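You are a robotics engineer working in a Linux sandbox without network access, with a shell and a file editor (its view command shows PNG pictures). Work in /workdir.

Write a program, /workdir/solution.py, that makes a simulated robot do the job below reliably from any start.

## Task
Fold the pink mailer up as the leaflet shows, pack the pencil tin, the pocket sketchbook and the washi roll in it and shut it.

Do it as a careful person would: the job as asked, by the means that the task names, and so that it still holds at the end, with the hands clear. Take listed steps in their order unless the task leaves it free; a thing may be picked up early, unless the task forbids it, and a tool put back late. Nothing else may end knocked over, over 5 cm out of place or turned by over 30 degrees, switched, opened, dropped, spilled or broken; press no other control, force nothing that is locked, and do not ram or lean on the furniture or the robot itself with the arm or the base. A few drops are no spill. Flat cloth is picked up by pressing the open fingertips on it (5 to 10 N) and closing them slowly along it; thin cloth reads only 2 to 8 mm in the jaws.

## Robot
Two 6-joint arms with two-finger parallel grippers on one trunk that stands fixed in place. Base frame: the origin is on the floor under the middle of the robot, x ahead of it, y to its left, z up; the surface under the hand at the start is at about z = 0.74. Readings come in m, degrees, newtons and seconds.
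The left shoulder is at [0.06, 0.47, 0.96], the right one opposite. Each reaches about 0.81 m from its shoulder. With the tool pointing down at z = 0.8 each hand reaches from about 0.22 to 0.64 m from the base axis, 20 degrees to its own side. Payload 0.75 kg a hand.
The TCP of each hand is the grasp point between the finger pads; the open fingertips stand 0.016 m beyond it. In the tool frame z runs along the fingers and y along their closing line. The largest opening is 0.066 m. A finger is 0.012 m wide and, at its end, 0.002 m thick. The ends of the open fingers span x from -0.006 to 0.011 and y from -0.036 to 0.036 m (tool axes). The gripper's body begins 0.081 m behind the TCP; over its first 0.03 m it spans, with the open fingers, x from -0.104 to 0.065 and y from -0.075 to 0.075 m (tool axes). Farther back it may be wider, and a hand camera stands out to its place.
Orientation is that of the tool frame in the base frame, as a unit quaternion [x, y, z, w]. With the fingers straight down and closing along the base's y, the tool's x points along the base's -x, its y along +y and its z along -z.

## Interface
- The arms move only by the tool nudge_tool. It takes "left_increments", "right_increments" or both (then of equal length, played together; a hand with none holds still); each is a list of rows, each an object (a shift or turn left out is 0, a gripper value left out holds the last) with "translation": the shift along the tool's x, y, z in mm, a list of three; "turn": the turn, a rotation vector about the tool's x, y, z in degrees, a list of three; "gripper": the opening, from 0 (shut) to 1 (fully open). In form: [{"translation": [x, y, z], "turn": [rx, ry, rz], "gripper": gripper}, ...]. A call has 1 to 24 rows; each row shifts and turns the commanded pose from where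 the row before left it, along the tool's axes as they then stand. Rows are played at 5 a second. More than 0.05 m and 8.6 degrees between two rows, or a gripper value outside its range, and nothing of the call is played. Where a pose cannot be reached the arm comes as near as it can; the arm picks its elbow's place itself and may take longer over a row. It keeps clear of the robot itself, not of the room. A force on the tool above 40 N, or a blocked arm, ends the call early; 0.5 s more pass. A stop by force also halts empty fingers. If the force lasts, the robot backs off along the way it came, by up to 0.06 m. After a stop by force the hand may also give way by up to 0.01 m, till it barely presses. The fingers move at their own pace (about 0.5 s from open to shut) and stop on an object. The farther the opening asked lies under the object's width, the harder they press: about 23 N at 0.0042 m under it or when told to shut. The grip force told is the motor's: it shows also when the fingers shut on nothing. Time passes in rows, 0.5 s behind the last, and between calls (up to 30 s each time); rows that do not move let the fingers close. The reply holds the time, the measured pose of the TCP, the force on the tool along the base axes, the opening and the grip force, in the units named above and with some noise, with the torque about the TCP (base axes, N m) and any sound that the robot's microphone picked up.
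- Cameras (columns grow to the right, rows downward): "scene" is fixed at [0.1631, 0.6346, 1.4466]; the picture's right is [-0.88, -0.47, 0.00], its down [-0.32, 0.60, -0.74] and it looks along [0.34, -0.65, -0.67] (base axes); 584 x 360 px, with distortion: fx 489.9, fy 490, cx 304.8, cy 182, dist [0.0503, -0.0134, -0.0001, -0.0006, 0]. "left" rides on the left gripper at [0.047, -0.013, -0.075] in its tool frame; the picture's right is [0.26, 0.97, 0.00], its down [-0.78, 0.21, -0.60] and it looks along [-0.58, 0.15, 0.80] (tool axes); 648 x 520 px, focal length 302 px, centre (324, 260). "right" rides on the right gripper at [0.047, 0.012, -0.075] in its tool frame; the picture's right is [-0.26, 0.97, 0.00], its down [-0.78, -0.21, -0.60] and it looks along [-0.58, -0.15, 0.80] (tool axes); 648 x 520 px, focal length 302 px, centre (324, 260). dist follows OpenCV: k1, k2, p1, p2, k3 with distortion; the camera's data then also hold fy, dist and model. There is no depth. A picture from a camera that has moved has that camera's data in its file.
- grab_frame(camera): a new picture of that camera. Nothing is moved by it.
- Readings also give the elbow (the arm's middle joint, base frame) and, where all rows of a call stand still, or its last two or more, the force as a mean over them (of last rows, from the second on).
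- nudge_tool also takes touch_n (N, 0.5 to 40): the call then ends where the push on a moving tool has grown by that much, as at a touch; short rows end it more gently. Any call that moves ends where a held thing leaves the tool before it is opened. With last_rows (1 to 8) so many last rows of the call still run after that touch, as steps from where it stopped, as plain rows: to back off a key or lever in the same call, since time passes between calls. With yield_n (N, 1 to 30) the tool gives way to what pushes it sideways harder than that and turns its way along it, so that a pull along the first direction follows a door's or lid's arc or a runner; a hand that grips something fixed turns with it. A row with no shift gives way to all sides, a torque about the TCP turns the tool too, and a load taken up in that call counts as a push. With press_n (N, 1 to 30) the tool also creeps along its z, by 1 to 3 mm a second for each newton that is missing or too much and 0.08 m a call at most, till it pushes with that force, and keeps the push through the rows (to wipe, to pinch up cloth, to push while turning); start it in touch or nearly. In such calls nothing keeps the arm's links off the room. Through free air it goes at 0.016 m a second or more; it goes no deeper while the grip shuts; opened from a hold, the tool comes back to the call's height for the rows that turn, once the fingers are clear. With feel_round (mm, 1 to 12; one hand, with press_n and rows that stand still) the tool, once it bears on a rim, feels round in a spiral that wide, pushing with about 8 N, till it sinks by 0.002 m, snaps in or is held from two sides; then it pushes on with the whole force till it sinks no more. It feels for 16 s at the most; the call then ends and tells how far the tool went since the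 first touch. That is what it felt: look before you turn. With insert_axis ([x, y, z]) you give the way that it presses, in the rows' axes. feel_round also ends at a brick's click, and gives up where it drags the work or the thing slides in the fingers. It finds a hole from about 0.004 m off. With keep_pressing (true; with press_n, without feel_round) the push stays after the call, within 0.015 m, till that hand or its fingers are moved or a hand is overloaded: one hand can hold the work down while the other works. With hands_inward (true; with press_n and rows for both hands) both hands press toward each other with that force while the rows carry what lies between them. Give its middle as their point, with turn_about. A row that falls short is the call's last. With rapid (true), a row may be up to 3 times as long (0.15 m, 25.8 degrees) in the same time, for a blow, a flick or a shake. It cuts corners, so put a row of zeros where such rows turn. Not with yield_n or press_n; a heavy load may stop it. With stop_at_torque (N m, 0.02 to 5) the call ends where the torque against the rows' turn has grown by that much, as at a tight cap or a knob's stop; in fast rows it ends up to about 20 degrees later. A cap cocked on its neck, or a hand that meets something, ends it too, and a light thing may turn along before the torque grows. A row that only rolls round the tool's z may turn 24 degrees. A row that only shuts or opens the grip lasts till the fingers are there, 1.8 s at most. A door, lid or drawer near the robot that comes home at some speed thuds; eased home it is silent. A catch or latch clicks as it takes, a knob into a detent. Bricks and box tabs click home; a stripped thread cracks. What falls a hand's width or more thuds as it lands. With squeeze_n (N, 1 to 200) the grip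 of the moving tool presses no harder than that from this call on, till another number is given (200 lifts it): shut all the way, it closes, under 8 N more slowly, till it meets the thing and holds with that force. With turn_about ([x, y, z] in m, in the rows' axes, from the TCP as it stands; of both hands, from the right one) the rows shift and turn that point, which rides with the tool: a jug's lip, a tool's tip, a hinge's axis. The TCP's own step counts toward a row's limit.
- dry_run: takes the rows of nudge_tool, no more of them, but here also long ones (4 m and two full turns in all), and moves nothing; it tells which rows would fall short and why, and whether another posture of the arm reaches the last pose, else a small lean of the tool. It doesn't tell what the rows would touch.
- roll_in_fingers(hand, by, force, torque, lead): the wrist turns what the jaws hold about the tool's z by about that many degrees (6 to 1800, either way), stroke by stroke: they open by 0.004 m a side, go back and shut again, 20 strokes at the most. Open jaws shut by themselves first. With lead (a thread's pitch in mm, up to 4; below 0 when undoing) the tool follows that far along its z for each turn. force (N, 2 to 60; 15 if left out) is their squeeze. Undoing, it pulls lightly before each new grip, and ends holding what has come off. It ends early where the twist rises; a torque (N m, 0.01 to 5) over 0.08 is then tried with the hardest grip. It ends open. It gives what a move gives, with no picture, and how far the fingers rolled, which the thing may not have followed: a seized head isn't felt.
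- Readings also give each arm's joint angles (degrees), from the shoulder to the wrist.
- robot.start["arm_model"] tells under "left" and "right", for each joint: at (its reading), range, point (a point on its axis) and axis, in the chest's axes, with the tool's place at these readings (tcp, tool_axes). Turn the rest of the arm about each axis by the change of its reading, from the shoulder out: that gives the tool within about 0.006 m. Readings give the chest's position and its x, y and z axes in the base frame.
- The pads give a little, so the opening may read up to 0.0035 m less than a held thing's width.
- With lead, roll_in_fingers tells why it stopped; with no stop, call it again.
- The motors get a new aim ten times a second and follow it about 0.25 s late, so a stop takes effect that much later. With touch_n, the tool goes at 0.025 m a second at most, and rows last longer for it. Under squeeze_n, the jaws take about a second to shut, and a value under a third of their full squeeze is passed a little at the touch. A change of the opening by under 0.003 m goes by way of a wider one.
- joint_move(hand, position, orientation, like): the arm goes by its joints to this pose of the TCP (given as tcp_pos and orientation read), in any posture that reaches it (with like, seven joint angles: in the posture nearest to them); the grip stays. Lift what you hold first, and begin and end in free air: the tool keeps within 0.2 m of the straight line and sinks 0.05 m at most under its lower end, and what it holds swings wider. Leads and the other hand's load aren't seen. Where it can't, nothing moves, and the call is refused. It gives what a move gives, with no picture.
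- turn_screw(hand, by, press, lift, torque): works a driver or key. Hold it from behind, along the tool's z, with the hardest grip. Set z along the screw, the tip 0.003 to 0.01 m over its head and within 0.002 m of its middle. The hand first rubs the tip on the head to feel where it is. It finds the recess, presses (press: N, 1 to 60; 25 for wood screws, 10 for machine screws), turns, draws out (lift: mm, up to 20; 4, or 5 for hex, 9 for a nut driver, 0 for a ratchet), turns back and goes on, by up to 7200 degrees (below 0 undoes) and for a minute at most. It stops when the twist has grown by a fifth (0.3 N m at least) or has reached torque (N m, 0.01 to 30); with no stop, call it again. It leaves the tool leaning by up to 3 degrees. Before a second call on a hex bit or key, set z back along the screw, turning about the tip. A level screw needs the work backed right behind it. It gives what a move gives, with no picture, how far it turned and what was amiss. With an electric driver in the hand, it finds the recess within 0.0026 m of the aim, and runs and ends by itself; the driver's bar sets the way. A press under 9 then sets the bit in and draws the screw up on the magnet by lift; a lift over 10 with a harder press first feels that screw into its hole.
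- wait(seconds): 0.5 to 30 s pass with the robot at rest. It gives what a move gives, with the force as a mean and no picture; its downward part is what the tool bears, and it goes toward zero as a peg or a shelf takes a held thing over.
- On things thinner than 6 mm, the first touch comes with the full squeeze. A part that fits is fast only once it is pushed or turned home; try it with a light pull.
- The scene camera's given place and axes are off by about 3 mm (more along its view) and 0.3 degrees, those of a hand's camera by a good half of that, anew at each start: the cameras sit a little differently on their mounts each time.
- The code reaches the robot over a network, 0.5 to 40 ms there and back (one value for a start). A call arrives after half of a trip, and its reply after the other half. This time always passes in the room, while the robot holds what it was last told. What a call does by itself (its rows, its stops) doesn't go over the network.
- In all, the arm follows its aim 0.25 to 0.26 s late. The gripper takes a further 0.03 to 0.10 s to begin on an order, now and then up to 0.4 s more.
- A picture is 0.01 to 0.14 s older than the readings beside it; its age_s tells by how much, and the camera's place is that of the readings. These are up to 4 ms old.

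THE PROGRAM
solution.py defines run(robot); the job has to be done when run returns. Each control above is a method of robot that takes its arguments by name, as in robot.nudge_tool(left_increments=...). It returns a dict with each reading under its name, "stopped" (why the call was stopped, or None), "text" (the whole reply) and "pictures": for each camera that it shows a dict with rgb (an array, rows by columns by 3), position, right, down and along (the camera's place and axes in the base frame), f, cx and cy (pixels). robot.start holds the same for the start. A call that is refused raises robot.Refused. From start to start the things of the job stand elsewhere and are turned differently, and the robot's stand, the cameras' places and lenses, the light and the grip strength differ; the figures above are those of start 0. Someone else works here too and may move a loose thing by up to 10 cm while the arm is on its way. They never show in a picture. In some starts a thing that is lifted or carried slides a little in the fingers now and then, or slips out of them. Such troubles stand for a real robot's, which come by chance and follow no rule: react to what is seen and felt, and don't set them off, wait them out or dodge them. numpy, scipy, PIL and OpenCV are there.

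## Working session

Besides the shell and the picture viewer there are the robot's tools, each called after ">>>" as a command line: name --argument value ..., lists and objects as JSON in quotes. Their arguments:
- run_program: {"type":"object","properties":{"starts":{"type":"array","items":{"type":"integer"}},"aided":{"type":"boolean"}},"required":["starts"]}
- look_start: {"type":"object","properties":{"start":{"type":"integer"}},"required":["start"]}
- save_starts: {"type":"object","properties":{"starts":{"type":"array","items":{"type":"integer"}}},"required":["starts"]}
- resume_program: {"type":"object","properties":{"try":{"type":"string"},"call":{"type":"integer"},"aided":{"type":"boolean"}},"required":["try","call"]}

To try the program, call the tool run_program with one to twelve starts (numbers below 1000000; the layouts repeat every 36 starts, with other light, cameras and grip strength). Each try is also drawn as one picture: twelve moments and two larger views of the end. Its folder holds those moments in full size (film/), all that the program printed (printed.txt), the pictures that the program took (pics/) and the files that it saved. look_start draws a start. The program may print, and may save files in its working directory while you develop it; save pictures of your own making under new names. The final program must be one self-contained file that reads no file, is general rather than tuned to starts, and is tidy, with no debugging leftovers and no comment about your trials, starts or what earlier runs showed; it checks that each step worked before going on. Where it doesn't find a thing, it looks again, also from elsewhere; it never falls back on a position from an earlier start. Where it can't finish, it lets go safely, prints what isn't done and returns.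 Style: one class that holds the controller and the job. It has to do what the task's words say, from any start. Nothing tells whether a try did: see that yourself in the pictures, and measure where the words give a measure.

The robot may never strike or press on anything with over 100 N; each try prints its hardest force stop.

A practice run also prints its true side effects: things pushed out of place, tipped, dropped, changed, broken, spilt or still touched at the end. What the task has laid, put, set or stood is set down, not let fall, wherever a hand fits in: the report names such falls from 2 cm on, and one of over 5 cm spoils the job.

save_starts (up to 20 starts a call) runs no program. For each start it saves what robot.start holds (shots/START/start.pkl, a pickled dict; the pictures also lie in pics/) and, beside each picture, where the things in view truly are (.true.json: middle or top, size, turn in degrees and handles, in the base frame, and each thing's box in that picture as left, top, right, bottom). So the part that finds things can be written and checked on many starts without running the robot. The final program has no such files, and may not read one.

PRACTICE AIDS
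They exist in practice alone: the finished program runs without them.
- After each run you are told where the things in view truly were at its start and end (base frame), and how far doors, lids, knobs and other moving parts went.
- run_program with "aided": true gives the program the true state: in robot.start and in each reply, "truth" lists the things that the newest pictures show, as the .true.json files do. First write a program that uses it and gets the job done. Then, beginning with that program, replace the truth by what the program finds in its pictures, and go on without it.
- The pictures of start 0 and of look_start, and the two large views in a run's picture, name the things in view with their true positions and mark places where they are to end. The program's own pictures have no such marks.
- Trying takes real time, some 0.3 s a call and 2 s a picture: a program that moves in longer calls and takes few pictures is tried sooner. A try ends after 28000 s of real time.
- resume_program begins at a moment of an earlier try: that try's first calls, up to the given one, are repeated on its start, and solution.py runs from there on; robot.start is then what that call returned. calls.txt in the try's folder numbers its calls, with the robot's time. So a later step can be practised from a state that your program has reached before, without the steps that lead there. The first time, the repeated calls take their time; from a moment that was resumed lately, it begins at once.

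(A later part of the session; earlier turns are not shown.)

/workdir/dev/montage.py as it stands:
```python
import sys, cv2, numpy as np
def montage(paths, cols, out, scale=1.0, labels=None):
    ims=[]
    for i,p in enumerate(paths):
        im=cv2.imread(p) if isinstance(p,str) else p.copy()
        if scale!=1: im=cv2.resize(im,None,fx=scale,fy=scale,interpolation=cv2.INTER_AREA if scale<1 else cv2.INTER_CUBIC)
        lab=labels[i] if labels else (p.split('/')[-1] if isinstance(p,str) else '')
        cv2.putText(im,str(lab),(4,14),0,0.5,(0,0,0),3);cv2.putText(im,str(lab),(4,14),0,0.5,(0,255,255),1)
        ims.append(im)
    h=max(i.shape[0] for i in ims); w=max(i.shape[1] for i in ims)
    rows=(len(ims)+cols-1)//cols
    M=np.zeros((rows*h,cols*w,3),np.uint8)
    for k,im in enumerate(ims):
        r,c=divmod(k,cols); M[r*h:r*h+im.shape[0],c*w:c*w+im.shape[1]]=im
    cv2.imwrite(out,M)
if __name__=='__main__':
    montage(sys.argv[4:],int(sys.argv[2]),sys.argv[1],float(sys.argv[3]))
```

View /workdir/view/a.png

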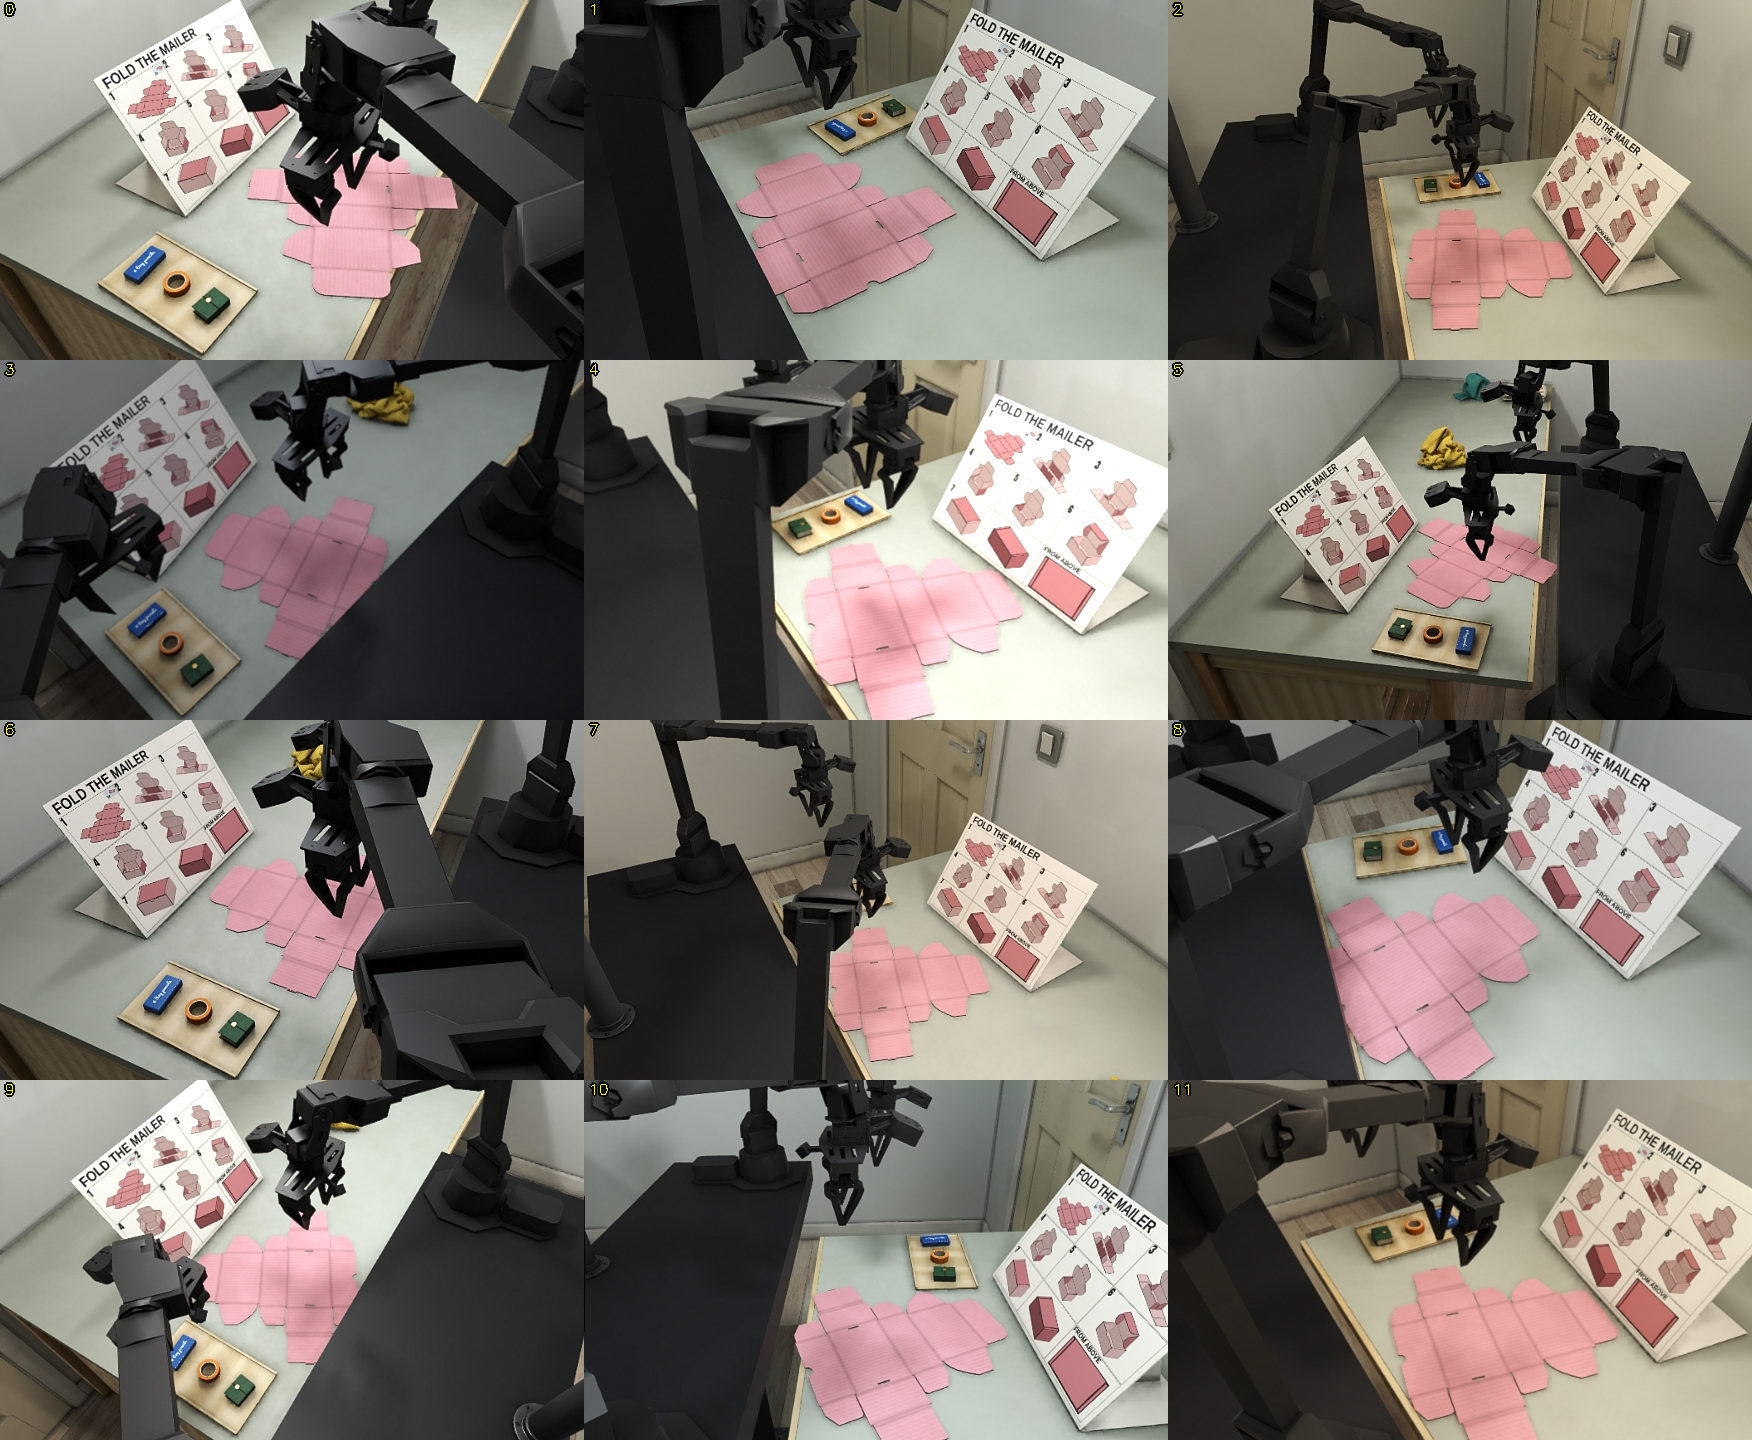

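```bash
cd /workdir; python3 - <<'EOF'
import json, numpy as np, collections
acc=collections.defaultdict(list)
for i in range(36):
    T={}
    for c in ['scene','left','right']:
        for t in json.load(open(f'shots/{i}/pics/000_{c}.true.json'))['things']: T[t['name']]=t
    m=T['pink mailer']; c=np.array(m['centre']); a=np.radians(m['yaw'])
    R=np.array([[np.cos(a),np.sin(a),0],[-np.sin(a),np.cos(a),0],[0,0,1]])
    for n,t in T.items():
        if n.startswith('pink'):
            for k in ['centre','pivot','top']:
                if k in t: acc[(n,k)].append(R@(np.array(t[k])-c))
            if 'handles' in t: acc[(n,'handle')].append(R@(np.array(t['handles'][0])-c))
            if 'axis' in t: acc[(n,'axis')].append(R@np.array(t['axis'])/1000)
            if 'shut_open' in t: acc[(n,'shut_open')].append(np.array(t['shut_open']+[t['now']])/1000)
    for n in T:
        if n in('order board','mailer leaflet'): print(i,T[n])
for k in sorted(acc): print(k,len(acc[k]),np.round(np.mean(acc[k],0)*1000,1),np.round(np.std(acc[k],0)*1000,1))
EOF
```

```text
2 {'name': 'order board', 'centre': [0.443, 0.17, 0.745], 'size': [0.14, 0.24, 0.01], 'yaw': -91.0, 'tilt': 0, 'foot_top_z': [0.74, 0.75], 'box': [586, 0, 648, 178]}
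3 {'name': 'order board', 'centre': [0.406, 0.174, 0.745], 'size': [0.14, 0.24, 0.01], 'yaw': -90.0, 'tilt': 0, 'foot_top_z': [0.74, 0.75], 'box': [555, 0, 648, 165]}
4 {'name': 'order board', 'centre': [0.442, 0.132, 0.745], 'size': [0.14, 0.24, 0.01], 'yaw': -87.0, 'tilt': 0, 'foot_top_z': [0.74, 0.75], 'box': [572, 0, 648, 182]}
5 {'name': 'order board', 'centre': [0.45, 0.292, 0.745], 'size': [0.14, 0.24, 0.01], 'yaw': 85.0, 'tilt': 0, 'foot_top_z': [0.74, 0.75], 'box': [573, 2, 648, 171]}
8 {'name': 'order board', 'centre': [0.395, 0.121, 0.745], 'size': [0.14, 0.24, 0.01], 'yaw': -99.0, 'tilt': 0, 'foot_top_z': [0.74, 0.75], 'box': [588, 31, 648, 151]}
9 {'name': 'order board', 'centre': [0.372, 0.181, 0.745], 'size': [0.14, 0.24, 0.01], 'yaw': -91.0, 'tilt': 0, 'foot_top_z': [0.74, 0.75], 'box': [498, 0, 648, 176]}
10 {'name': 'order board', 'centre': [0.52, 0.14, 0.745], 'size': [0.14, 0.24, 0.01], 'yaw': 0.0, 'tilt': 0, 'foot_top_z': [0.74, 0.75], 'box': [458, 168, 648, 283]}
11 {'name': 'order board', 'centre': [0.452, 0.075, 0.745], 'size': [0.14, 0.24, 0.01], 'yaw': -95.0, 'tilt': 0, 'foot_top_z': [0.74, 0.75], 'box': [631, 137, 648, 184]}
12 {'name': 'order board', 'centre': [0.419, 0.208, 0.745], 'size': [0.14, 0.24, 0.01], 'yaw': -96.0, 'tilt': 0, 'foot_top_z': [0.74, 0.75], 'box': [524, 1, 648, 176]}
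13 {'name': 'order board', 'centre': [0.431, 0.242, 0.745], 'size': [0.14, 0.24, 0.01], 'yaw': 88.0, 'tilt': 0, 'foot_top_z': [0.74, 0.75], 'box': [574, 0, 648, 175]}
15 {'name': 'order board', 'centre': [0.559, 0.127, 0.745], 'size': [0.14, 0.24, 0.01], 'yaw': -98.0, 'tilt': 0, 'foot_top_z': [0.74, 0.75], 'box': [556, 101, 648, 181]}
16 {'name': 'order board', 'centre': [0.403, 0.213, 0.745], 'size': [0.14, 0.24, 0.01], 'yaw': -94.0, 'tilt': 0, 'foot_top_z': [0.74, 0.75], 'box': [603, 34, 648, 170]}
17 {'name': 'mailer leaflet', 'centre': [0.717, -0.287, 0.873], 'size': [0.42, 0.193, 0.265], 'yaw': -91.0, 'tilt': 0, 'foot_top_z': [0.74, 1.005], 'box': [206, 249, 628, 520]}
19 {'name': 'order board', 'centre': [0.465, 0.114, 0.745], 'size': [0.14, 0.24, 0.01], 'yaw': -94.0, 'tilt': 0, 'foot_top_z': [0.74, 0.75], 'box': [588, 0, 648, 179]}
21 {'name': 'order board', 'centre': [0.429, 0.131, 0.745], 'size': [0.14, 0.24, 0.01], 'yaw': -86.0, 'tilt': 0, 'foot_top_z': [0.74, 0.75]}
22 {'name': 'order board', 'centre': [0.382, 0.115, 0.745], 'size': [0.14, 0.24, 0.01], 'yaw': -90.0, 'tilt': 0, 'foot_top_z': [0.74, 0.75], 'box': [508, 0, 648, 181]}
23 {'name': 'order board', 'centre': [0.46, 0.282, 0.745], 'size': [0.14, 0.24, 0.01], 'yaw': -85.0, 'tilt': 0, 'foot_top_z': [0.74, 0.75], 'box': [559, 64, 648, 186]}
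24 {'name': 'order board', 'centre': [0.45, 0.179, 0.745], 'size': [0.14, 0.24, 0.01], 'yaw': 91.0, 'tilt': 0, 'foot_top_z': [0.74, 0.75], 'box': [584, 0, 648, 190]}
25 {'name': 'order board', 'centre': [0.448, 0.239, 0.745], 'size': [0.14, 0.24, 0.01], 'yaw': -90.0, 'tilt': 0, 'foot_top_z': [0.74, 0.75], 'box': [552, 0, 648, 165]}
26 {'name': 'order board', 'centre': [0.494, 0.142, 0.745], 'size': [0.14, 0.24, 0.01], 'yaw': 85.0, 'tilt': 0, 'foot_top_z': [0.74, 0.75], 'box': [489, 107, 626, 172]}
28 {'name': 'order board', 'centre': [0.273, 0.315, 0.745], 'size': [0.14, 0.24, 0.01], 'yaw': 41.0, 'tilt': 0, 'foot_top_z': [0.74, 0.75], 'box': [518, 0, 648, 174]}
29 {'name': 'order board', 'centre': [0.445, 0.279, 0.745], 'size': [0.14, 0.24, 0.01], 'yaw': -95.0, 'tilt': 0, 'foot_top_z': [0.74, 0.75], 'box': [586, 0, 648, 170]}
30 {'name': 'order board', 'centre': [0.47, 0.227, 0.745], 'size': [0.14, 0.24, 0.01], 'yaw': -95.0, 'tilt': 0, 'foot_top_z': [0.74, 0.75], 'box': [571, 29, 648, 183]}
32 {'name': 'order board', 'centre': [0.383, 0.12, 0.745], 'size': [0.14, 0.24, 0.01], 'yaw': -96.0, 'tilt': 0, 'foot_top_z': [0.74, 0.75], 'box': [545, 0, 648, 156]}
34 {'name': 'mailer leaflet', 'centre': [0.688, -0.222, 0.873], 'size': [0.42, 0.193, 0.265], 'yaw': -102.0, 'tilt': 0, 'foot_top_z': [0.74, 1.005], 'box': [245, 229, 648, 520]}
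('pink mailer', 'centre') 36 [0. 0. 0.] [0. 0. 0.]
('pink mailer back wall', 'axis') 36 [1. 0. 0.] [0. 0. 0.]
('pink mailer back wall', 'centre') 36 [-0.1 83.2  0. ] [0.5 0.4 0. ]
('pink mailer back wall', 'pivot') 36 [ 0.1 51.6  0. ] [0.5 0.5 0. ]
('pink mailer back wall', 'shut_open') 36 [90.  0.  0.] [0. 0. 0.]
('pink mailer front wall', 'axis') 33 [-1. -0.  0.] [0. 0. 0.]
('pink mailer front wall', 'centre') 33 [  0.  -82.6   0. ] [0.5 0.4 0. ]
('pink mailer front wall', 'pivot') 33 [  0.1 -51.5   0. ] [0.5 0.4 0. ]
('pink mailer front wall', 'shut_open') 33 [90.  0.  0.] [0. 0. 0.]
('pink mailer inside', 'top') 36 [0. 4. 2.] [0.3 0.3 0. ]
('pink mailer left back ear', 'axis') 34 [-0.  1.  0.] [0. 0. 0.]
('pink mailer left back ear', 'centre') 34 [-102.6   81.6    0. ] [0.5 0.7 0. ]
('pink mailer left back ear', 'handle') 34 [-119.3   77.7    0. ] [0.6 0.7 0. ]
('pink mailer left back ear', 'pivot') 34 [-79.8  83.7   0. ] [0.6 0.6 0. ]
('pink mailer left back ear', 'shut_open') 34 [90.  0.  0.] [0. 0. 0.]
('pink mailer left front ear', 'axis') 30 [-0.  1.  0.] [0. 0. 0.]
('pink mailer left front ear', 'centre') 30 [-102.5  -81.6    0. ] [0.5 0.7 0. ]
('pink mailer left front ear', 'handle') 30 [-119.3  -77.7    0. ] [0.5 0.7 0. ]
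('pink mailer left front ear', 'pivot') 30 [-79.8 -83.6   0. ] [0.5 0.6 0. ]
('pink mailer left front ear', 'shut_open') 30 [90.  0.  0.] [0. 0. 0.]
('pink mailer left inner wall', 'axis') 20 [-0.  1.  0.] [0. 0. 0.]
('pink mailer left inner wall', 'centre') 20 [-184.    -0.2    0. ] [0.3 0.8 0. ]
('pink mailer left inner wall', 'handle') 20 [-2.072e+02 -1.000e-01  0.000e+00] [0.3 1.1 0. ]
('pink mailer left inner wall', 'pivot') 20 [-153.1    0.     0. ] [0.3 0.9 0. ]
('pink mailer left inner wall', 'shut_open') 20 [90.  0.  0.] [0. 0. 0.]
('pink mailer left lid wing', 'axis') 16 [-0.  1.  0.] [0. 0. 0.]
('pink mailer left lid wing', 'centre') 16 [-95.  164.4   0. ] [0.9 0.7 0. ]
('pink mailer left lid wing', 'handle') 16 [-117.9  174.1    0. ] [1.  0.9 0. ]
('pink mailer left lid wing', 'pivot') 16 [-71.9 162.8   0. ] [0.9 0.6 0. ]
('pink mailer left lid wing', 'shut_open') 16 [90.  0.  0.] [0. 0. 0.]
('pink mailer left outer wall', 'axis') 34 [-0.  1.  0.] [0. 0. 0.]
('pink mailer left outer wall', 'centre') 34 [-1.149e+02 -1.000e-01  0.000e+00] [0.4 0.7 0. ]
('pink mailer left outer wall', 'pivot') 34 [-83.2  -0.    0. ] [0.4 0.6 0. ]
('pink mailer left outer wall', 'shut_open') 34 [90.  0.  0.] [0. 0. 0.]
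('pink mailer left wall top', 'axis') 27 [-0.  1.  0.] [0. 0. 0.]
('pink mailer left wall top', 'centre') 27 [-149.8    0.     0. ] [0.4 0.8 0. ]
('pink mailer left wall top', 'pivot') 27 [-1.464e+02  1.000e-01  0.000e+00] [0.4 0.8 0. ]
('pink mailer left wall top', 'shut_open') 27 [90.  0.  0.] [0. 0. 0.]
('pink mailer lid', 'axis') 23 [1. 0. 0.] [0. 0. 0.]
('pink mailer lid', 'centre') 23 [ -0.  164.4   0. ] [0.9 0.5 0. ]
('pink mailer lid', 'pivot') 23 [ -0.  114.6   0. ] [0.7 0.5 0. ]
('pink mailer lid', 'shut_open') 23 [90.  0.  0.] [0. 0. 0.]
('pink mailer right back ear', 'axis') 27 [ 0. -1.  0.] [0. 0. 0.]
('pink mailer right back ear', 'centre') 27 [102.5  81.6   0. ] [0.5 0.6 0. ]
('pink mailer right back ear', 'handle') 27 [119.3  77.8   0. ] [0.5 0.5 0. ]
('pink mailer right back ear', 'pivot') 27 [79.9 83.8  0. ] [0.6 0.5 0. ]
('pink mailer right back ear', 'shut_open') 27 [90.  0.  0.] [0. 0. 0.]
('pink mailer right front ear', 'axis') 20 [ 0. -1.  0.] [0. 0. 0.]
('pink mailer right front ear', 'centre') 20 [102.7 -81.4   0. ] [0.5 0.6 0. ]
('pink mailer right front ear', 'handle') 20 [119.5 -77.5   0. ] [0.5 0.7 0. ]
('pink mailer right front ear', 'pivot') 20 [ 80.1 -83.6   0. ] [0.5 0.5 0. ]
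('pink mailer right front ear', 'shut_open') 20 [90.  0.  0.] [0. 0. 0.]
('pink mailer right inner wall', 'axis') 8 [ 0. -1.  0.] [0. 0. 0.]
('pink mailer right inner wall', 'centre') 8 [183.8   0.4   0. ] [0.5 0.7 0. ]
('pink mailer right inner wall', 'handle') 8 [207.3   0.3   0. ] [0.5 0.9 0. ]
('pink mailer right inner wall', 'pivot') 8 [153.1   0.2   0. ] [0.5 0.8 0. ]
('pink mailer right inner wall', 'shut_open') 8 [90.  0.  0.] [0. 0. 0.]
('pink mailer right lid wing', 'axis') 8 [ 0. -1.  0.] [0. 0. 0.]
('pink mailer right lid wing', 'centre') 8 [ 95.2 164.2   0. ] [0.8 0.4 0. ]
('pink mailer right lid wing', 'handle') 8 [118. 174.   0.] [0.8 0.4 0. ]
('pink mailer right lid wing', 'pivot') 8 [ 72.1 162.6   0. ] [0.8 0.4 0. ]
('pink mailer right lid wing', 'shut_open') 8 [90.  0.  0.] [0. 0. 0.]
('pink mailer right outer wall', 'axis') 33 [ 0. -1.  0.] [0. 0. 0.]
('pink mailer right outer wall', 'centre') 33 [1.15e+02 1.00e-01 0.00e+00] [0.4 0.6 0. ]
('pink mailer right outer wall', 'pivot') 33 [83.2  0.2  0. ] [0.4 0.6 0. ]
('pink mailer right outer wall', 'shut_open') 33 [90.  0.  0.] [0. 0. 0.]
('pink mailer right wall top', 'axis') 17 [ 0. -1.  0.] [0. 0. 0.]
('pink mailer right wall top', 'centre') 17 [1.5e+02 1.0e-01 0.0e+00] [0.3 0.6 0. ]
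('pink mailer right wall top', 'pivot') 17 [146.3   0.    0. ] [0.5 0.5 0. ]
('pink mailer right wall top', 'shut_open') 17 [90.  0.  0.] [0. 0. 0.]
('pink mailer tuck flap', 'axis') 5 [ 1. -0.  0.] [0. 0. 0.]
('pink mailer tuck flap', 'centre') 5 [  0.3 242.3   0. ] [0.8 0.4 0. ]
('pink mailer tuck flap', 'handle') 5 [  0.5 262.5   0. ] [0.8 0.5 0. ]
('pink mailer tuck flap', 'pivot') 5 [  0.4 214.4   0. ] [0.7 0.4 0. ]
('pink mailer tuck flap', 'shut_open') 5 [90.  0.  0.] [0. 0. 0.]
```

```bash
cd /workdir; python3 - <<'EOF'
import sys; sys.path.insert(0,'dev')
from montage import montage
montage([f'shots/{i}/pics/000_right.png' for i in [2,4,6,10,11,21]],3,'view/a.png',1.0,[2,4,6,10,11,21])
EOF
```

```text
(no output)
```

View /workdir/view/a.png

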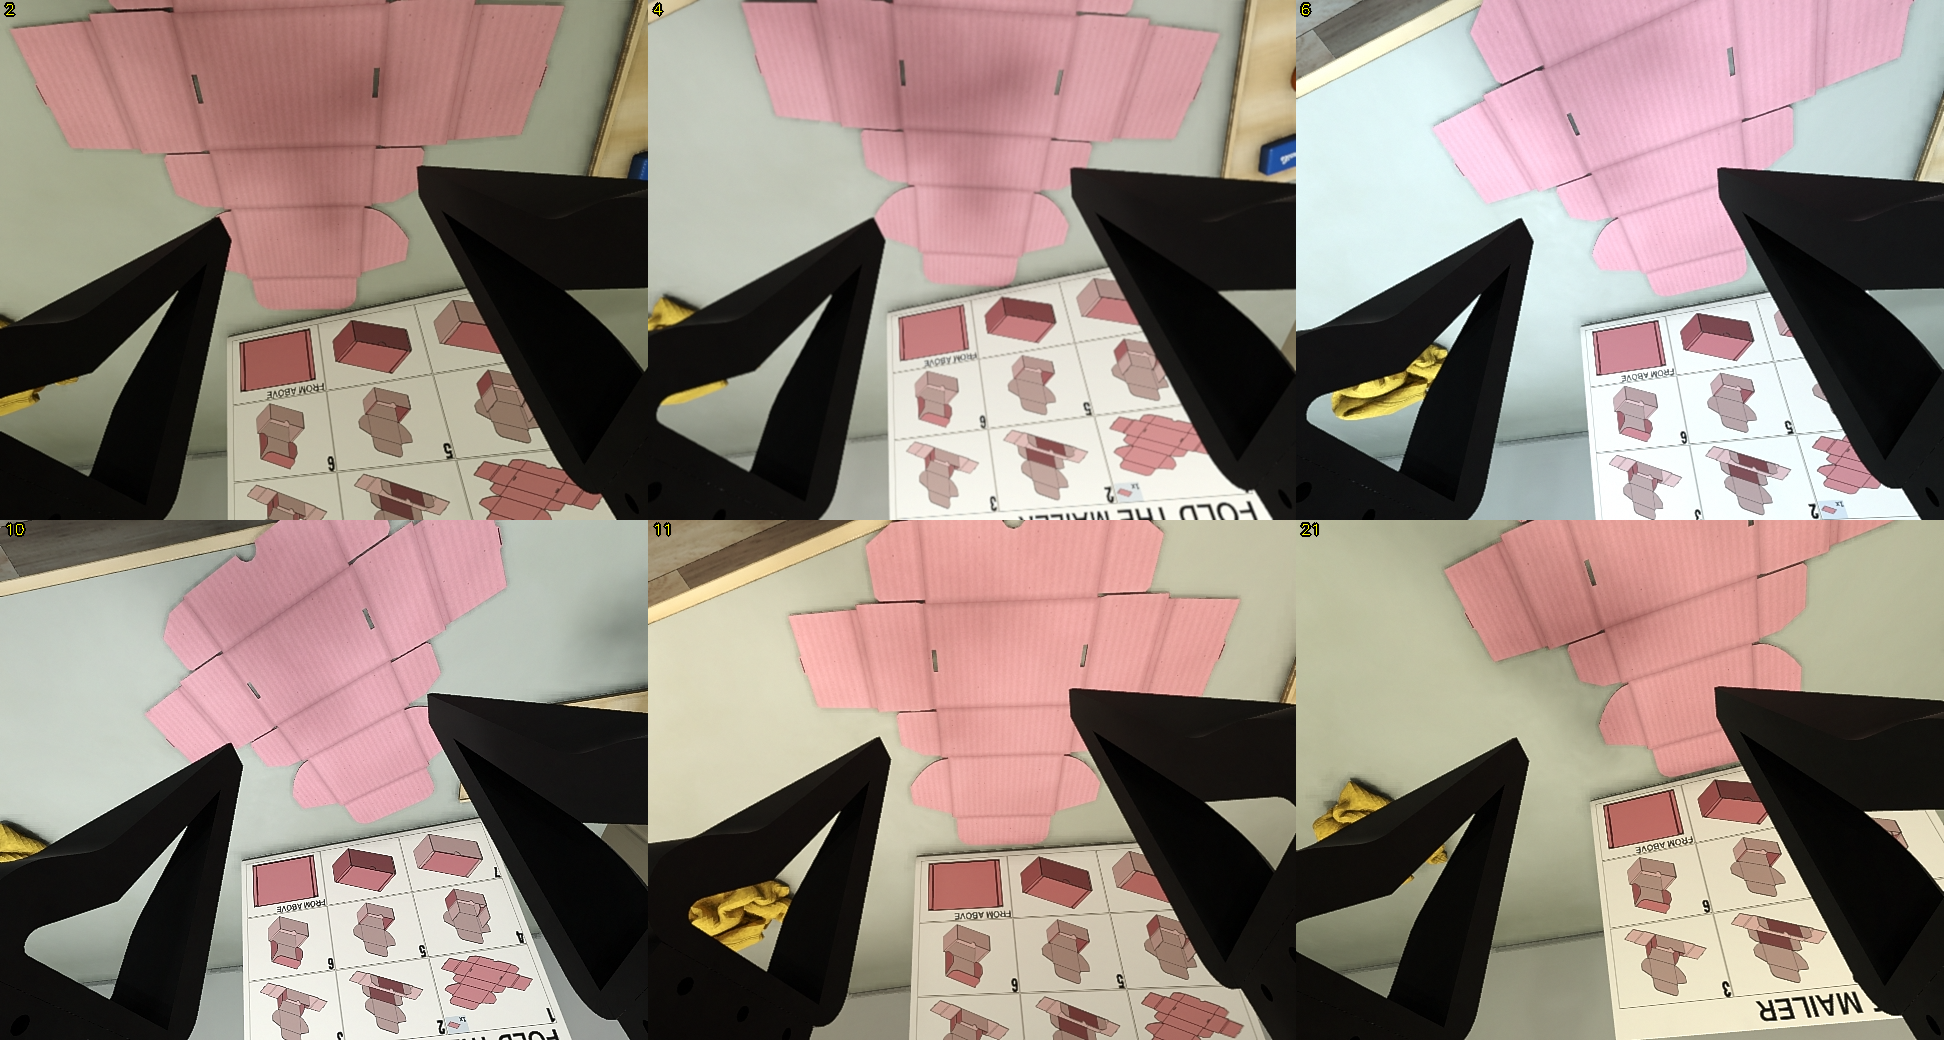

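```bash
cd /workdir; cat > solution.py <<'EOF'
import numpy as np, os, time
from scipy.spatial.transform import Rotation as Rot
np.set_printoptions(precision=4,suppress=True,linewidth=200)
def run(robot):
    print(os.getcwd(), os.listdir('.'))
    st=robot.start
    cmd={h:(np.array(st[h+'_tcp_pos']),Rot.from_quat(st[h+'_orientation'])) for h in('left','right')}
    def go(h,p,R,grip=None,**kw):
        p0,R0=cmd[h]; p=np.array(p,float)
        rv=(R0.inv()*R).as_rotvec()
        n=int(max(1,np.ceil(np.linalg.norm(p-p0)/0.03),np.ceil(np.degrees(np.linalg.norm(rv))/8)))
        rows=[]
        for i in range(n):
            Ri=R0*Rot.from_rotvec(rv*i/n)
            r={'translation':list(Ri.inv().apply((p-p0)/n)*1000),'turn':list(np.degrees(rv/n))}
            if grip is not None: r['gripper']=grip
            rows.append(r)
        t=time.time()
        o=robot.nudge_tool(**{h+'_increments':rows},**kw)
        cmd[h]=(p,R)
        print('go',p,'->',np.array(o[h+'_tcp_pos'])-p,np.degrees((Rot.from_quat(o[h+'_orientation'])*R.inv()).as_rotvec()),o['stopped'],o['time_s'],o[h+'_force'],list(o['pictures']),round(time.time()-t,2))
        return o
    down=Rot.from_quat([0,1,0,0])
    o=go('right',[0.45,-0.2,0.95],Rot.from_euler('y',-20,degrees=True)*down)
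    print(o['text'])
    o=robot.grab_frame(camera='right'); print(o['text'], o.keys())
    o=go('right',[0.58,-0.2,0.93],Rot.from_euler('y',-25,degrees=True)*down)
    robot.grab_frame(camera='right')
    o=go('right',[0.62,-0.12,0.93],Rot.from_euler('y',-25,degrees=True)*down)
    robot.grab_frame(camera='right')
    o=go('right',[0.62,-0.28,0.93],Rot.from_euler('y',-25,degrees=True)*down)
    robot.grab_frame(camera='right')
    o=go('right',[0.60,-0.28,0.85],Rot.from_euler('y',-25,degrees=True)*down)
    robot.grab_frame(camera='right')
    o=go('right',[0.60,-0.12,0.85],Rot.from_euler('y',-25,degrees=True)*down)
    robot.grab_frame(camera='right')
    o=go('right',[0.42,-0.17,1.0],Rot.from_euler('y',30,degrees=True)*down)
    robot.grab_frame(camera='right')
    o=go('right',[0.32,-0.17,0.85],Rot.from_euler('y',30,degrees=True)*down)
    robot.grab_frame(camera='right')
    o=go('right',[0.22,-0.17,0.78],down,grip=0)
    robot.grab_frame(camera='right')
    robot.grab_frame(camera='scene')
    for i in range(4):
        o=go('right',[0.22,-0.17,0.78],down,grip=0)
    print(robot.dry_run(right_increments=[{'translation':[-500,0,0]}])['text'])
    print(robot.wait(seconds=1)['text'])
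EOF
```

```text
(no output)
```

>>> run_program --starts '[2]' --aided true

```text
start 2: the program ran to its end; ended at 19 s after 25 calls; force stops 0; side effects: none; picture: runs/003_start2/film.png
truly, at the start (base frame, m): pink mailer middle [0.369, -0.168, 0.741], turned -103.0 degrees; pencil tin middle [0.519, 0.169, 0.754], turned -86.0 degrees; pink mailer inside top [0.373, -0.169, 0.743], turned -103.0 degrees; pocket sketchbook middle [0.365, 0.172, 0.754], turned -7.0 degrees; washi roll middle [0.443, 0.17, 0.754], turned -91.0 degrees; pink mailer back wall middle [0.45, -0.186, 0.741], turned to -0.0 degrees (shut 90.0, open 0.0); pink mailer left outer wall middle [0.395, -0.056, 0.741], turned to -0.0 degrees (shut 90.0, open 0.0); order board middle [0.443, 0.17, 0.745], turned -91.0 degrees; pink mailer left back ear middle [0.471, -0.086, 0.741], turned to 0.0 degrees (shut 90.0, open 0.0); pink mailer front wall middle [0.289, -0.149, 0.741], turned to 0.0 degrees (shut 90.0, open 0.0); pink mailer left wall top middle [0.402, -0.022, 0.741], turned to -0.0 degrees (shut 90.0, open 0.0); pink mailer left front ear middle [0.312, -0.05, 0.741], turned to -0.0 degrees (shut 90.0, open 0.0); pink mailer right outer wall middle [0.344, -0.28, 0.741], turned to -0.0 degrees (shut 90.0, open 0.0); pink mailer right back ear middle [0.426, -0.286, 0.741], turned to 0.0 degrees (shut 90.0, open 0.0); pink mailer left inner wall middle [0.41, 0.011, 0.741], turned to -0.0 degrees (shut 90.0, open 0.0); pink mailer lid middle [0.529, -0.204, 0.741], turned to -0.0 degrees (shut 90.0, open 0.0)
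truly, at the end (base frame, m): pink mailer middle [0.369, -0.168, 0.741], turned -103.0 degrees; pencil tin middle [0.519, 0.169, 0.754], turned -86.0 degrees; pink mailer inside top [0.373, -0.169, 0.743], turned -103.0 degrees; pocket sketchbook middle [0.365, 0.172, 0.754], turned -7.0 degrees; washi roll middle [0.443, 0.17, 0.754], turned -91.0 degrees; pink mailer front wall middle [0.289, -0.149, 0.741], turned to 0.0 degrees (shut 90.0, open 0.0); pink mailer right front ear middle [0.267, -0.25, 0.741], turned to -0.0 degrees (shut 90.0, open 0.0); pink mailer left front ear middle [0.312, -0.05, 0.741], turned to -0.0 degrees (shut 90.0, open 0.0); pink mailer right outer wall middle [0.344, -0.28, 0.741], turned to -0.0 degrees (shut 90.0, open 0.0); pink mailer right wall top middle [0.336, -0.314, 0.741], turned to -0.0 degrees (shut 90.0, open 0.0); pink mailer right inner wall middle [0.328, -0.347, 0.741], turned to -0.0 degrees (shut 90.0, open 0.0); pink mailer left outer wall middle [0.395, -0.056, 0.741], turned to -0.0 degrees (shut 90.0, open 0.0); pink mailer back wall middle [0.45, -0.186, 0.741], turned to -0.0 degrees (shut 90.0, open 0.0); pink mailer right back ear middle [0.426, -0.286, 0.741], turned to 0.0 degrees (shut 90.0, open 0.0); pink mailer left wall top middle [0.402, -0.022, 0.741], turned to -0.0 degrees (shut 90.0, open 0.0); order board middle [0.443, 0.17, 0.745], turned -91.0 degrees
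truly, parts that move: pink mailer back wall turns from 90 (shut) to 0 (open) degrees: -0 at the start, -0 to -0 on the way, -0 at the end; pink mailer left outer wall turns from 90 (shut) to 0 (open) degrees: -0 at the start, -0 to -0 on the way, -0 at the end; pink mailer left back ear turns from 90 (shut) to 0 (open) degrees: 0 at the start, 0 to 0 on the way, 0 at the end; pink mailer front wall turns from 90 (shut) to 0 (open) degrees: 0 at the start, 0 to 0 on the way, 0 at the end; pink mailer left wall top turns from 90 (shut) to 0 (open) degrees: -0 at the start, -0 to -0 on the way, -0 at the end; pink mailer left front ear turns from 90 (shut) to 0 (open) degrees: -0 at the start, -0 to -0 on the way, -0 at the end; pink mailer right outer wall turns from 90 (shut) to 0 (open) degrees: -0 at the start, -0 to -0 on the way, -0 at the end; pink mailer right back ear turns from 90 (shut) to 0 (open) degrees: 0 at the start, 0 to 0 on the way, 0 at the end
s z of: [120.0, -220.0]
chest position: [-0.0001, 0.0002, 0.9599]
chest axes: [[1.0, 0.0, 0.0], [0.0, 1.0, 0.0], [0.0, 0.0, 1.0]]
taken dict_keys(['stopped', 'text', 'taken', 'truth', 'pictures'])
go [ 0.58 -0.2   0.93] -> [-0.0024  0.     -0.001 ] [ 0.0496  0.5143 -0.2238] None 2.8 [-3.1, -2.9, -0.3] [] 0.83
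go [ 0.62 -0.12  0.93] -> [-0.0019 -0.0044  0.0033] [ 0.2733 -0.1819 -0.1741] None 4.0 [-4.4, -3.2, -0.2] [] 0.64
go [ 0.62 -0.28  0.93] -> [-0.001  -0.0061 -0.0119] [-0.1494  1.2109 -0.3854] None 5.9 [7.9, 4.5, 0.0] [] 0.95
go [ 0.6  -0.28  0.85] -> [-0.001  -0.0039  0.0049] [ 0.6088 -0.2937 -0.0997] None 7.0 [1.4, 0.6, 1.3] [] 0.56
go [ 0.6  -0.12  0.85] -> [-0.0053 -0.0025  0.0016] [0.0375 0.2903 0.3604] None 8.7 [-6.9, -5.3, 0.4] [] 0.99
go [ 0.42 -0.17  1.  ] -> [ 0.0005 -0.0027 -0.0096] [-0.081   0.1285  0.1403] None 10.8 [10.2, 5.7, 0.6] [] 1.15
go [ 0.32 -0.17  0.85] -> [-0.0014 -0.0041 -0.0028] [-0.3915  0.2689 -0.1324] None 12.8 [3.7, 2.9, -2.3] [] 0.9
go [ 0.22 -0.17  0.78] -> [-0.0013 -0.0043 -0.0025] [-0.4584  0.     -0.2292] None 14.3 [1.9, 3.4, -3.3] [] 0.73
go [ 0.22 -0.17  0.78] -> [-0.0008 -0.0045 -0.0028] [-0.4584 -0.2292 -0.2292] None 15.0 [2.8, 3.8, -3.0] [] 0.39
go [ 0.22 -0.17  0.78] -> [-0.0009 -0.0046 -0.0027] [-0.4584 -0.2292 -0.2292] None 15.7 [1.7, 4.6, -2.6] [] 0.36
go [ 0.22 -0.17  0.78] -> [-0.0009 -0.0047 -0.0027] [-0.4584 -0.2292 -0.2292] None 16.4 [1.4, 3.6, -2.1] [] 0.36
go [ 0.22 -0.17  0.78] -> [-0.001  -0.0047 -0.0027] [-0.4584 -0.2292 -0.2292] None 17.1 [2.4, 2.7, -2.5] [] 0.35
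right hand would fall short: row 1 (row 1: joint 2 at its end (1 is at the shoulder); short by 0.132 m and 0.0 degrees; no clear posture reaches the last pose from here)
time_s: 18.6
left_tcp_pos: [0.385, 0.1593, 0.9771]
left_orientation: [0.002, 1.0, 0.006, -0.006]
left_force: [0.8, -0.4, 0.8]
left_mean force: [0.24, -0.26, 0.1]
left_moment: [-0.03, 0.01, -0.03]
left_finger_gap: 0.0663
left_grasp_force: 0.1
left_joint angles: [43.7, 19.6, 0.0, 79.3, 0.0, 82.1, 43.5]
left_elbow: [0.1705, 0.3626, 1.2218]
right_tcp_pos: [0.2189, -0.1749, 0.7775]
right_orientation: [0.001, 1.0, -0.004, 0.002]
right_force: [2.2, 2.8, -1.2]
right_mean force: [1.81, 3.17, -1.98]
right_moment: [-0.06, 0.08, 0.01]
right_finger_gap: 0.0
right_grasp_force: 16.2
right_joint angles: [61.9, 20.4, 0.0, 123.7, -0.6, 36.2, 62.5]
right_elbow: [0.1359, -0.3282, 1.2193]
chest position: [-0.0001, 0.0002, 0.9599]
chest axes: [[1.0, 0.0, 0.0], [0.0, 1.0, 0.0], [0.0, 0.0, 1.0]]
```

```bash
cd /workdir; ls runs/003_start2 runs/003_start2/*/; head -c 2500 runs/003_start2/printed.txt; cat runs/003_start2/calls.txt | head -8
```

```text
runs/003_start2:
calls.txt
film
film.png
pics
printed.txt
solution.py

runs/003_start2/film/:
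00_0s.png
01_0s.png
02_6s.png
03_6s.png
04_6s.png
05_13s.png
06_13s.png
07_14s.png
08_14s.png
09_14s.png
10_19s.png
11_19s.png

runs/003_start2/pics/:
000_left.json
000_left.png
000_right.json
000_right.png
000_scene.json
000_scene.png
002_right.json
002_right.png
004_right.json
004_right.png
006_right.json
006_right.png
009_right.json
009_right.png
011_right.json
011_right.png
013_right.json
013_right.png
015_right.json
015_right.png
018_right.json
018_right.png
020_right.json
020_right.png
021_scene.json
021_scene.png
/workdir/runs/003_start2 ['.link', 'solution.py', 'printed.txt', 'pics']
go [ 0.45 -0.2   0.95] -> [-0.0012  0.0024 -0.0067] [-0.2258  1.113  -0.0398] None 1.2 [5.0, 4.7, 0.6] [] 0.68
time_s: 1.2
left_tcp_pos: [0.385, 0.1593, 0.9771]
left_orientation: [0.002, 1.0, 0.005, -0.006]
left_force: [-1.4, 0.8, -0.9]
left_moment: [-0.06, -0.01, -0.01]
left_finger_gap: 0.0663
left_grasp_force: 0.0
left_joint angles: [43.7, 19.5, 0.0, 79.3, 0.1, 82.1, 43.5]
left_elbow: [0.1705, 0.3626, 1.2218]
right_tcp_pos: [0.4488, -0.1976, 0.9433]
right_orientation: [0.0, 0.986, -0.002, 0.164]
right_force: [5.0, 4.7, 0.6]
right_moment: [0.02, 0.1, -0.03]
right_finger_gap: 0.0659
right_grasp_force: 0.0
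right_joint angles: [40.1, 16.2, 0.0, 93.1, -14.6, 57.1, 46.7]
right_elbow: [0.1692, -0.378, 1.2306]
right joints allow a turn about the tool's z of: [120.0, -220.0]
chest position: [-0.0001, 0.0002, 0.9599]
chest axes: [[1.0, 0.0, 0.0], [0.0, 1.0, 0.0], [0.0, 0.0, 1.0]]
taken dict_keys(['stopped', 'text', 'taken', 'truth', 'pictures'])
go [ 0.58 -0.2   0.93] -> [-0.0024  0.     -0.001 ] [ 0.0496  0.5143 -0.2238] None 2.8 [-3.1, -2.9, -0.3] [] 0.83
go [ 0.62 -0.12  0.93] -> [-0.0019 -0.0044  0.0033] [ 0.2733 -0.1819 -0.1741] None 4.0 [-4.4, -3.2, -0.2] [] 0.64
go [ 0.62 -0.28  0.93] -> [-0.001  -0.0061 -0.0119] [-0.1494  1.2109 -0.3854] None 5.9 [7.9, 4.5, 0.0] [] 0.95
go [ 0.6  -0.28  0.85] -> [-0.001  -0.0039  0.0049] [ 0.6088 -0.2937 -0.0997] None 7.0 [1.4, 0.6, 1.3] [] 0.56
go [ 0.6  -0.12  0.85] -> [-0.0053 -0.0025  0.0016] [0.0375 0.2903 0.3604] None 8.7 [-6.9, -5.3, 0.4] [] 0.99
go [ 0.42 -0.17  1.  ] -> [ 0.0005 -0.0027 -0.0096] [-0.081   0.1285  0.1403] None 10.8 [10.2, 5.7, 0.6] [] 1.15
go [ 0.32 -0.17  0.85] -> [-0.0014 -0.0041 -0.0028] [-0.3915  0.2689 -0.1324] None 12.8 [3.7, 2.9, -2.3] [] 0.9
go [ 0.22 -0.17  0.78] -> [-0.0013 -0.0043 -0.0025] [-0.4584  0.     -0.2292] None 14.3 [1.9, 3.4, -3.3] [] 0.73
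go [ 0.22 -0.17  0.78] -> [-0.0008 -0.0045 -0.0028] [-0.4584 -0.2292 -0.2292] None 15.0 [2.8, 3.8, -3.0] [] 0.39
go [ 0.22 -0.17  0.78] -> [-0.0009 -0.0046 -0.0027] [-0.4584 -0.2292 -0.2292] None 15.7 [1.7, 4.6, -2.6] [] 0.36
go [ 0.22 -0.17  0.78] -> [-0.0009 -0.0047 -0.0027] [-0.4584 -0.2292 -0.2292] None 16.4 [1.4, 3.6, -2.1] [] 0.36
go [ 0.22 -0.17  0.78] -> [-0.001  -0.0047 -0.0027] [-0.4584 -0.2292 -0.2292] None 17.1 [2.4, 2.7, -2.5] [] 0.35
right hand would fall short: row 1 (row 1: joint 2 at its end (1 is at the shoulder); short by 0.132 m and 0.0 degrees; no cl1 1.2 s nudge_tool
2 1.2 s grab_frame
3 2.8 s nudge_tool
4 2.8 s grab_frame
5 4.0 s nudge_tool
6 4.0 s grab_frame
7 5.9 s nudge_tool
8 5.9 s grab_frame
```

```bash
cd /workdir; python3 - <<'EOF'
import sys,glob,cv2; sys.path.insert(0,'dev')
from montage import montage
fs=sorted(glob.glob('runs/003_start2/pics/*right.png'))[1:]
montage([cv2.rotate(cv2.imread(f),cv2.ROTATE_180) for f in fs],3,'view/a.png',1.0,[f[-13:] for f in fs])
EOF
```

```text
(no output)
```

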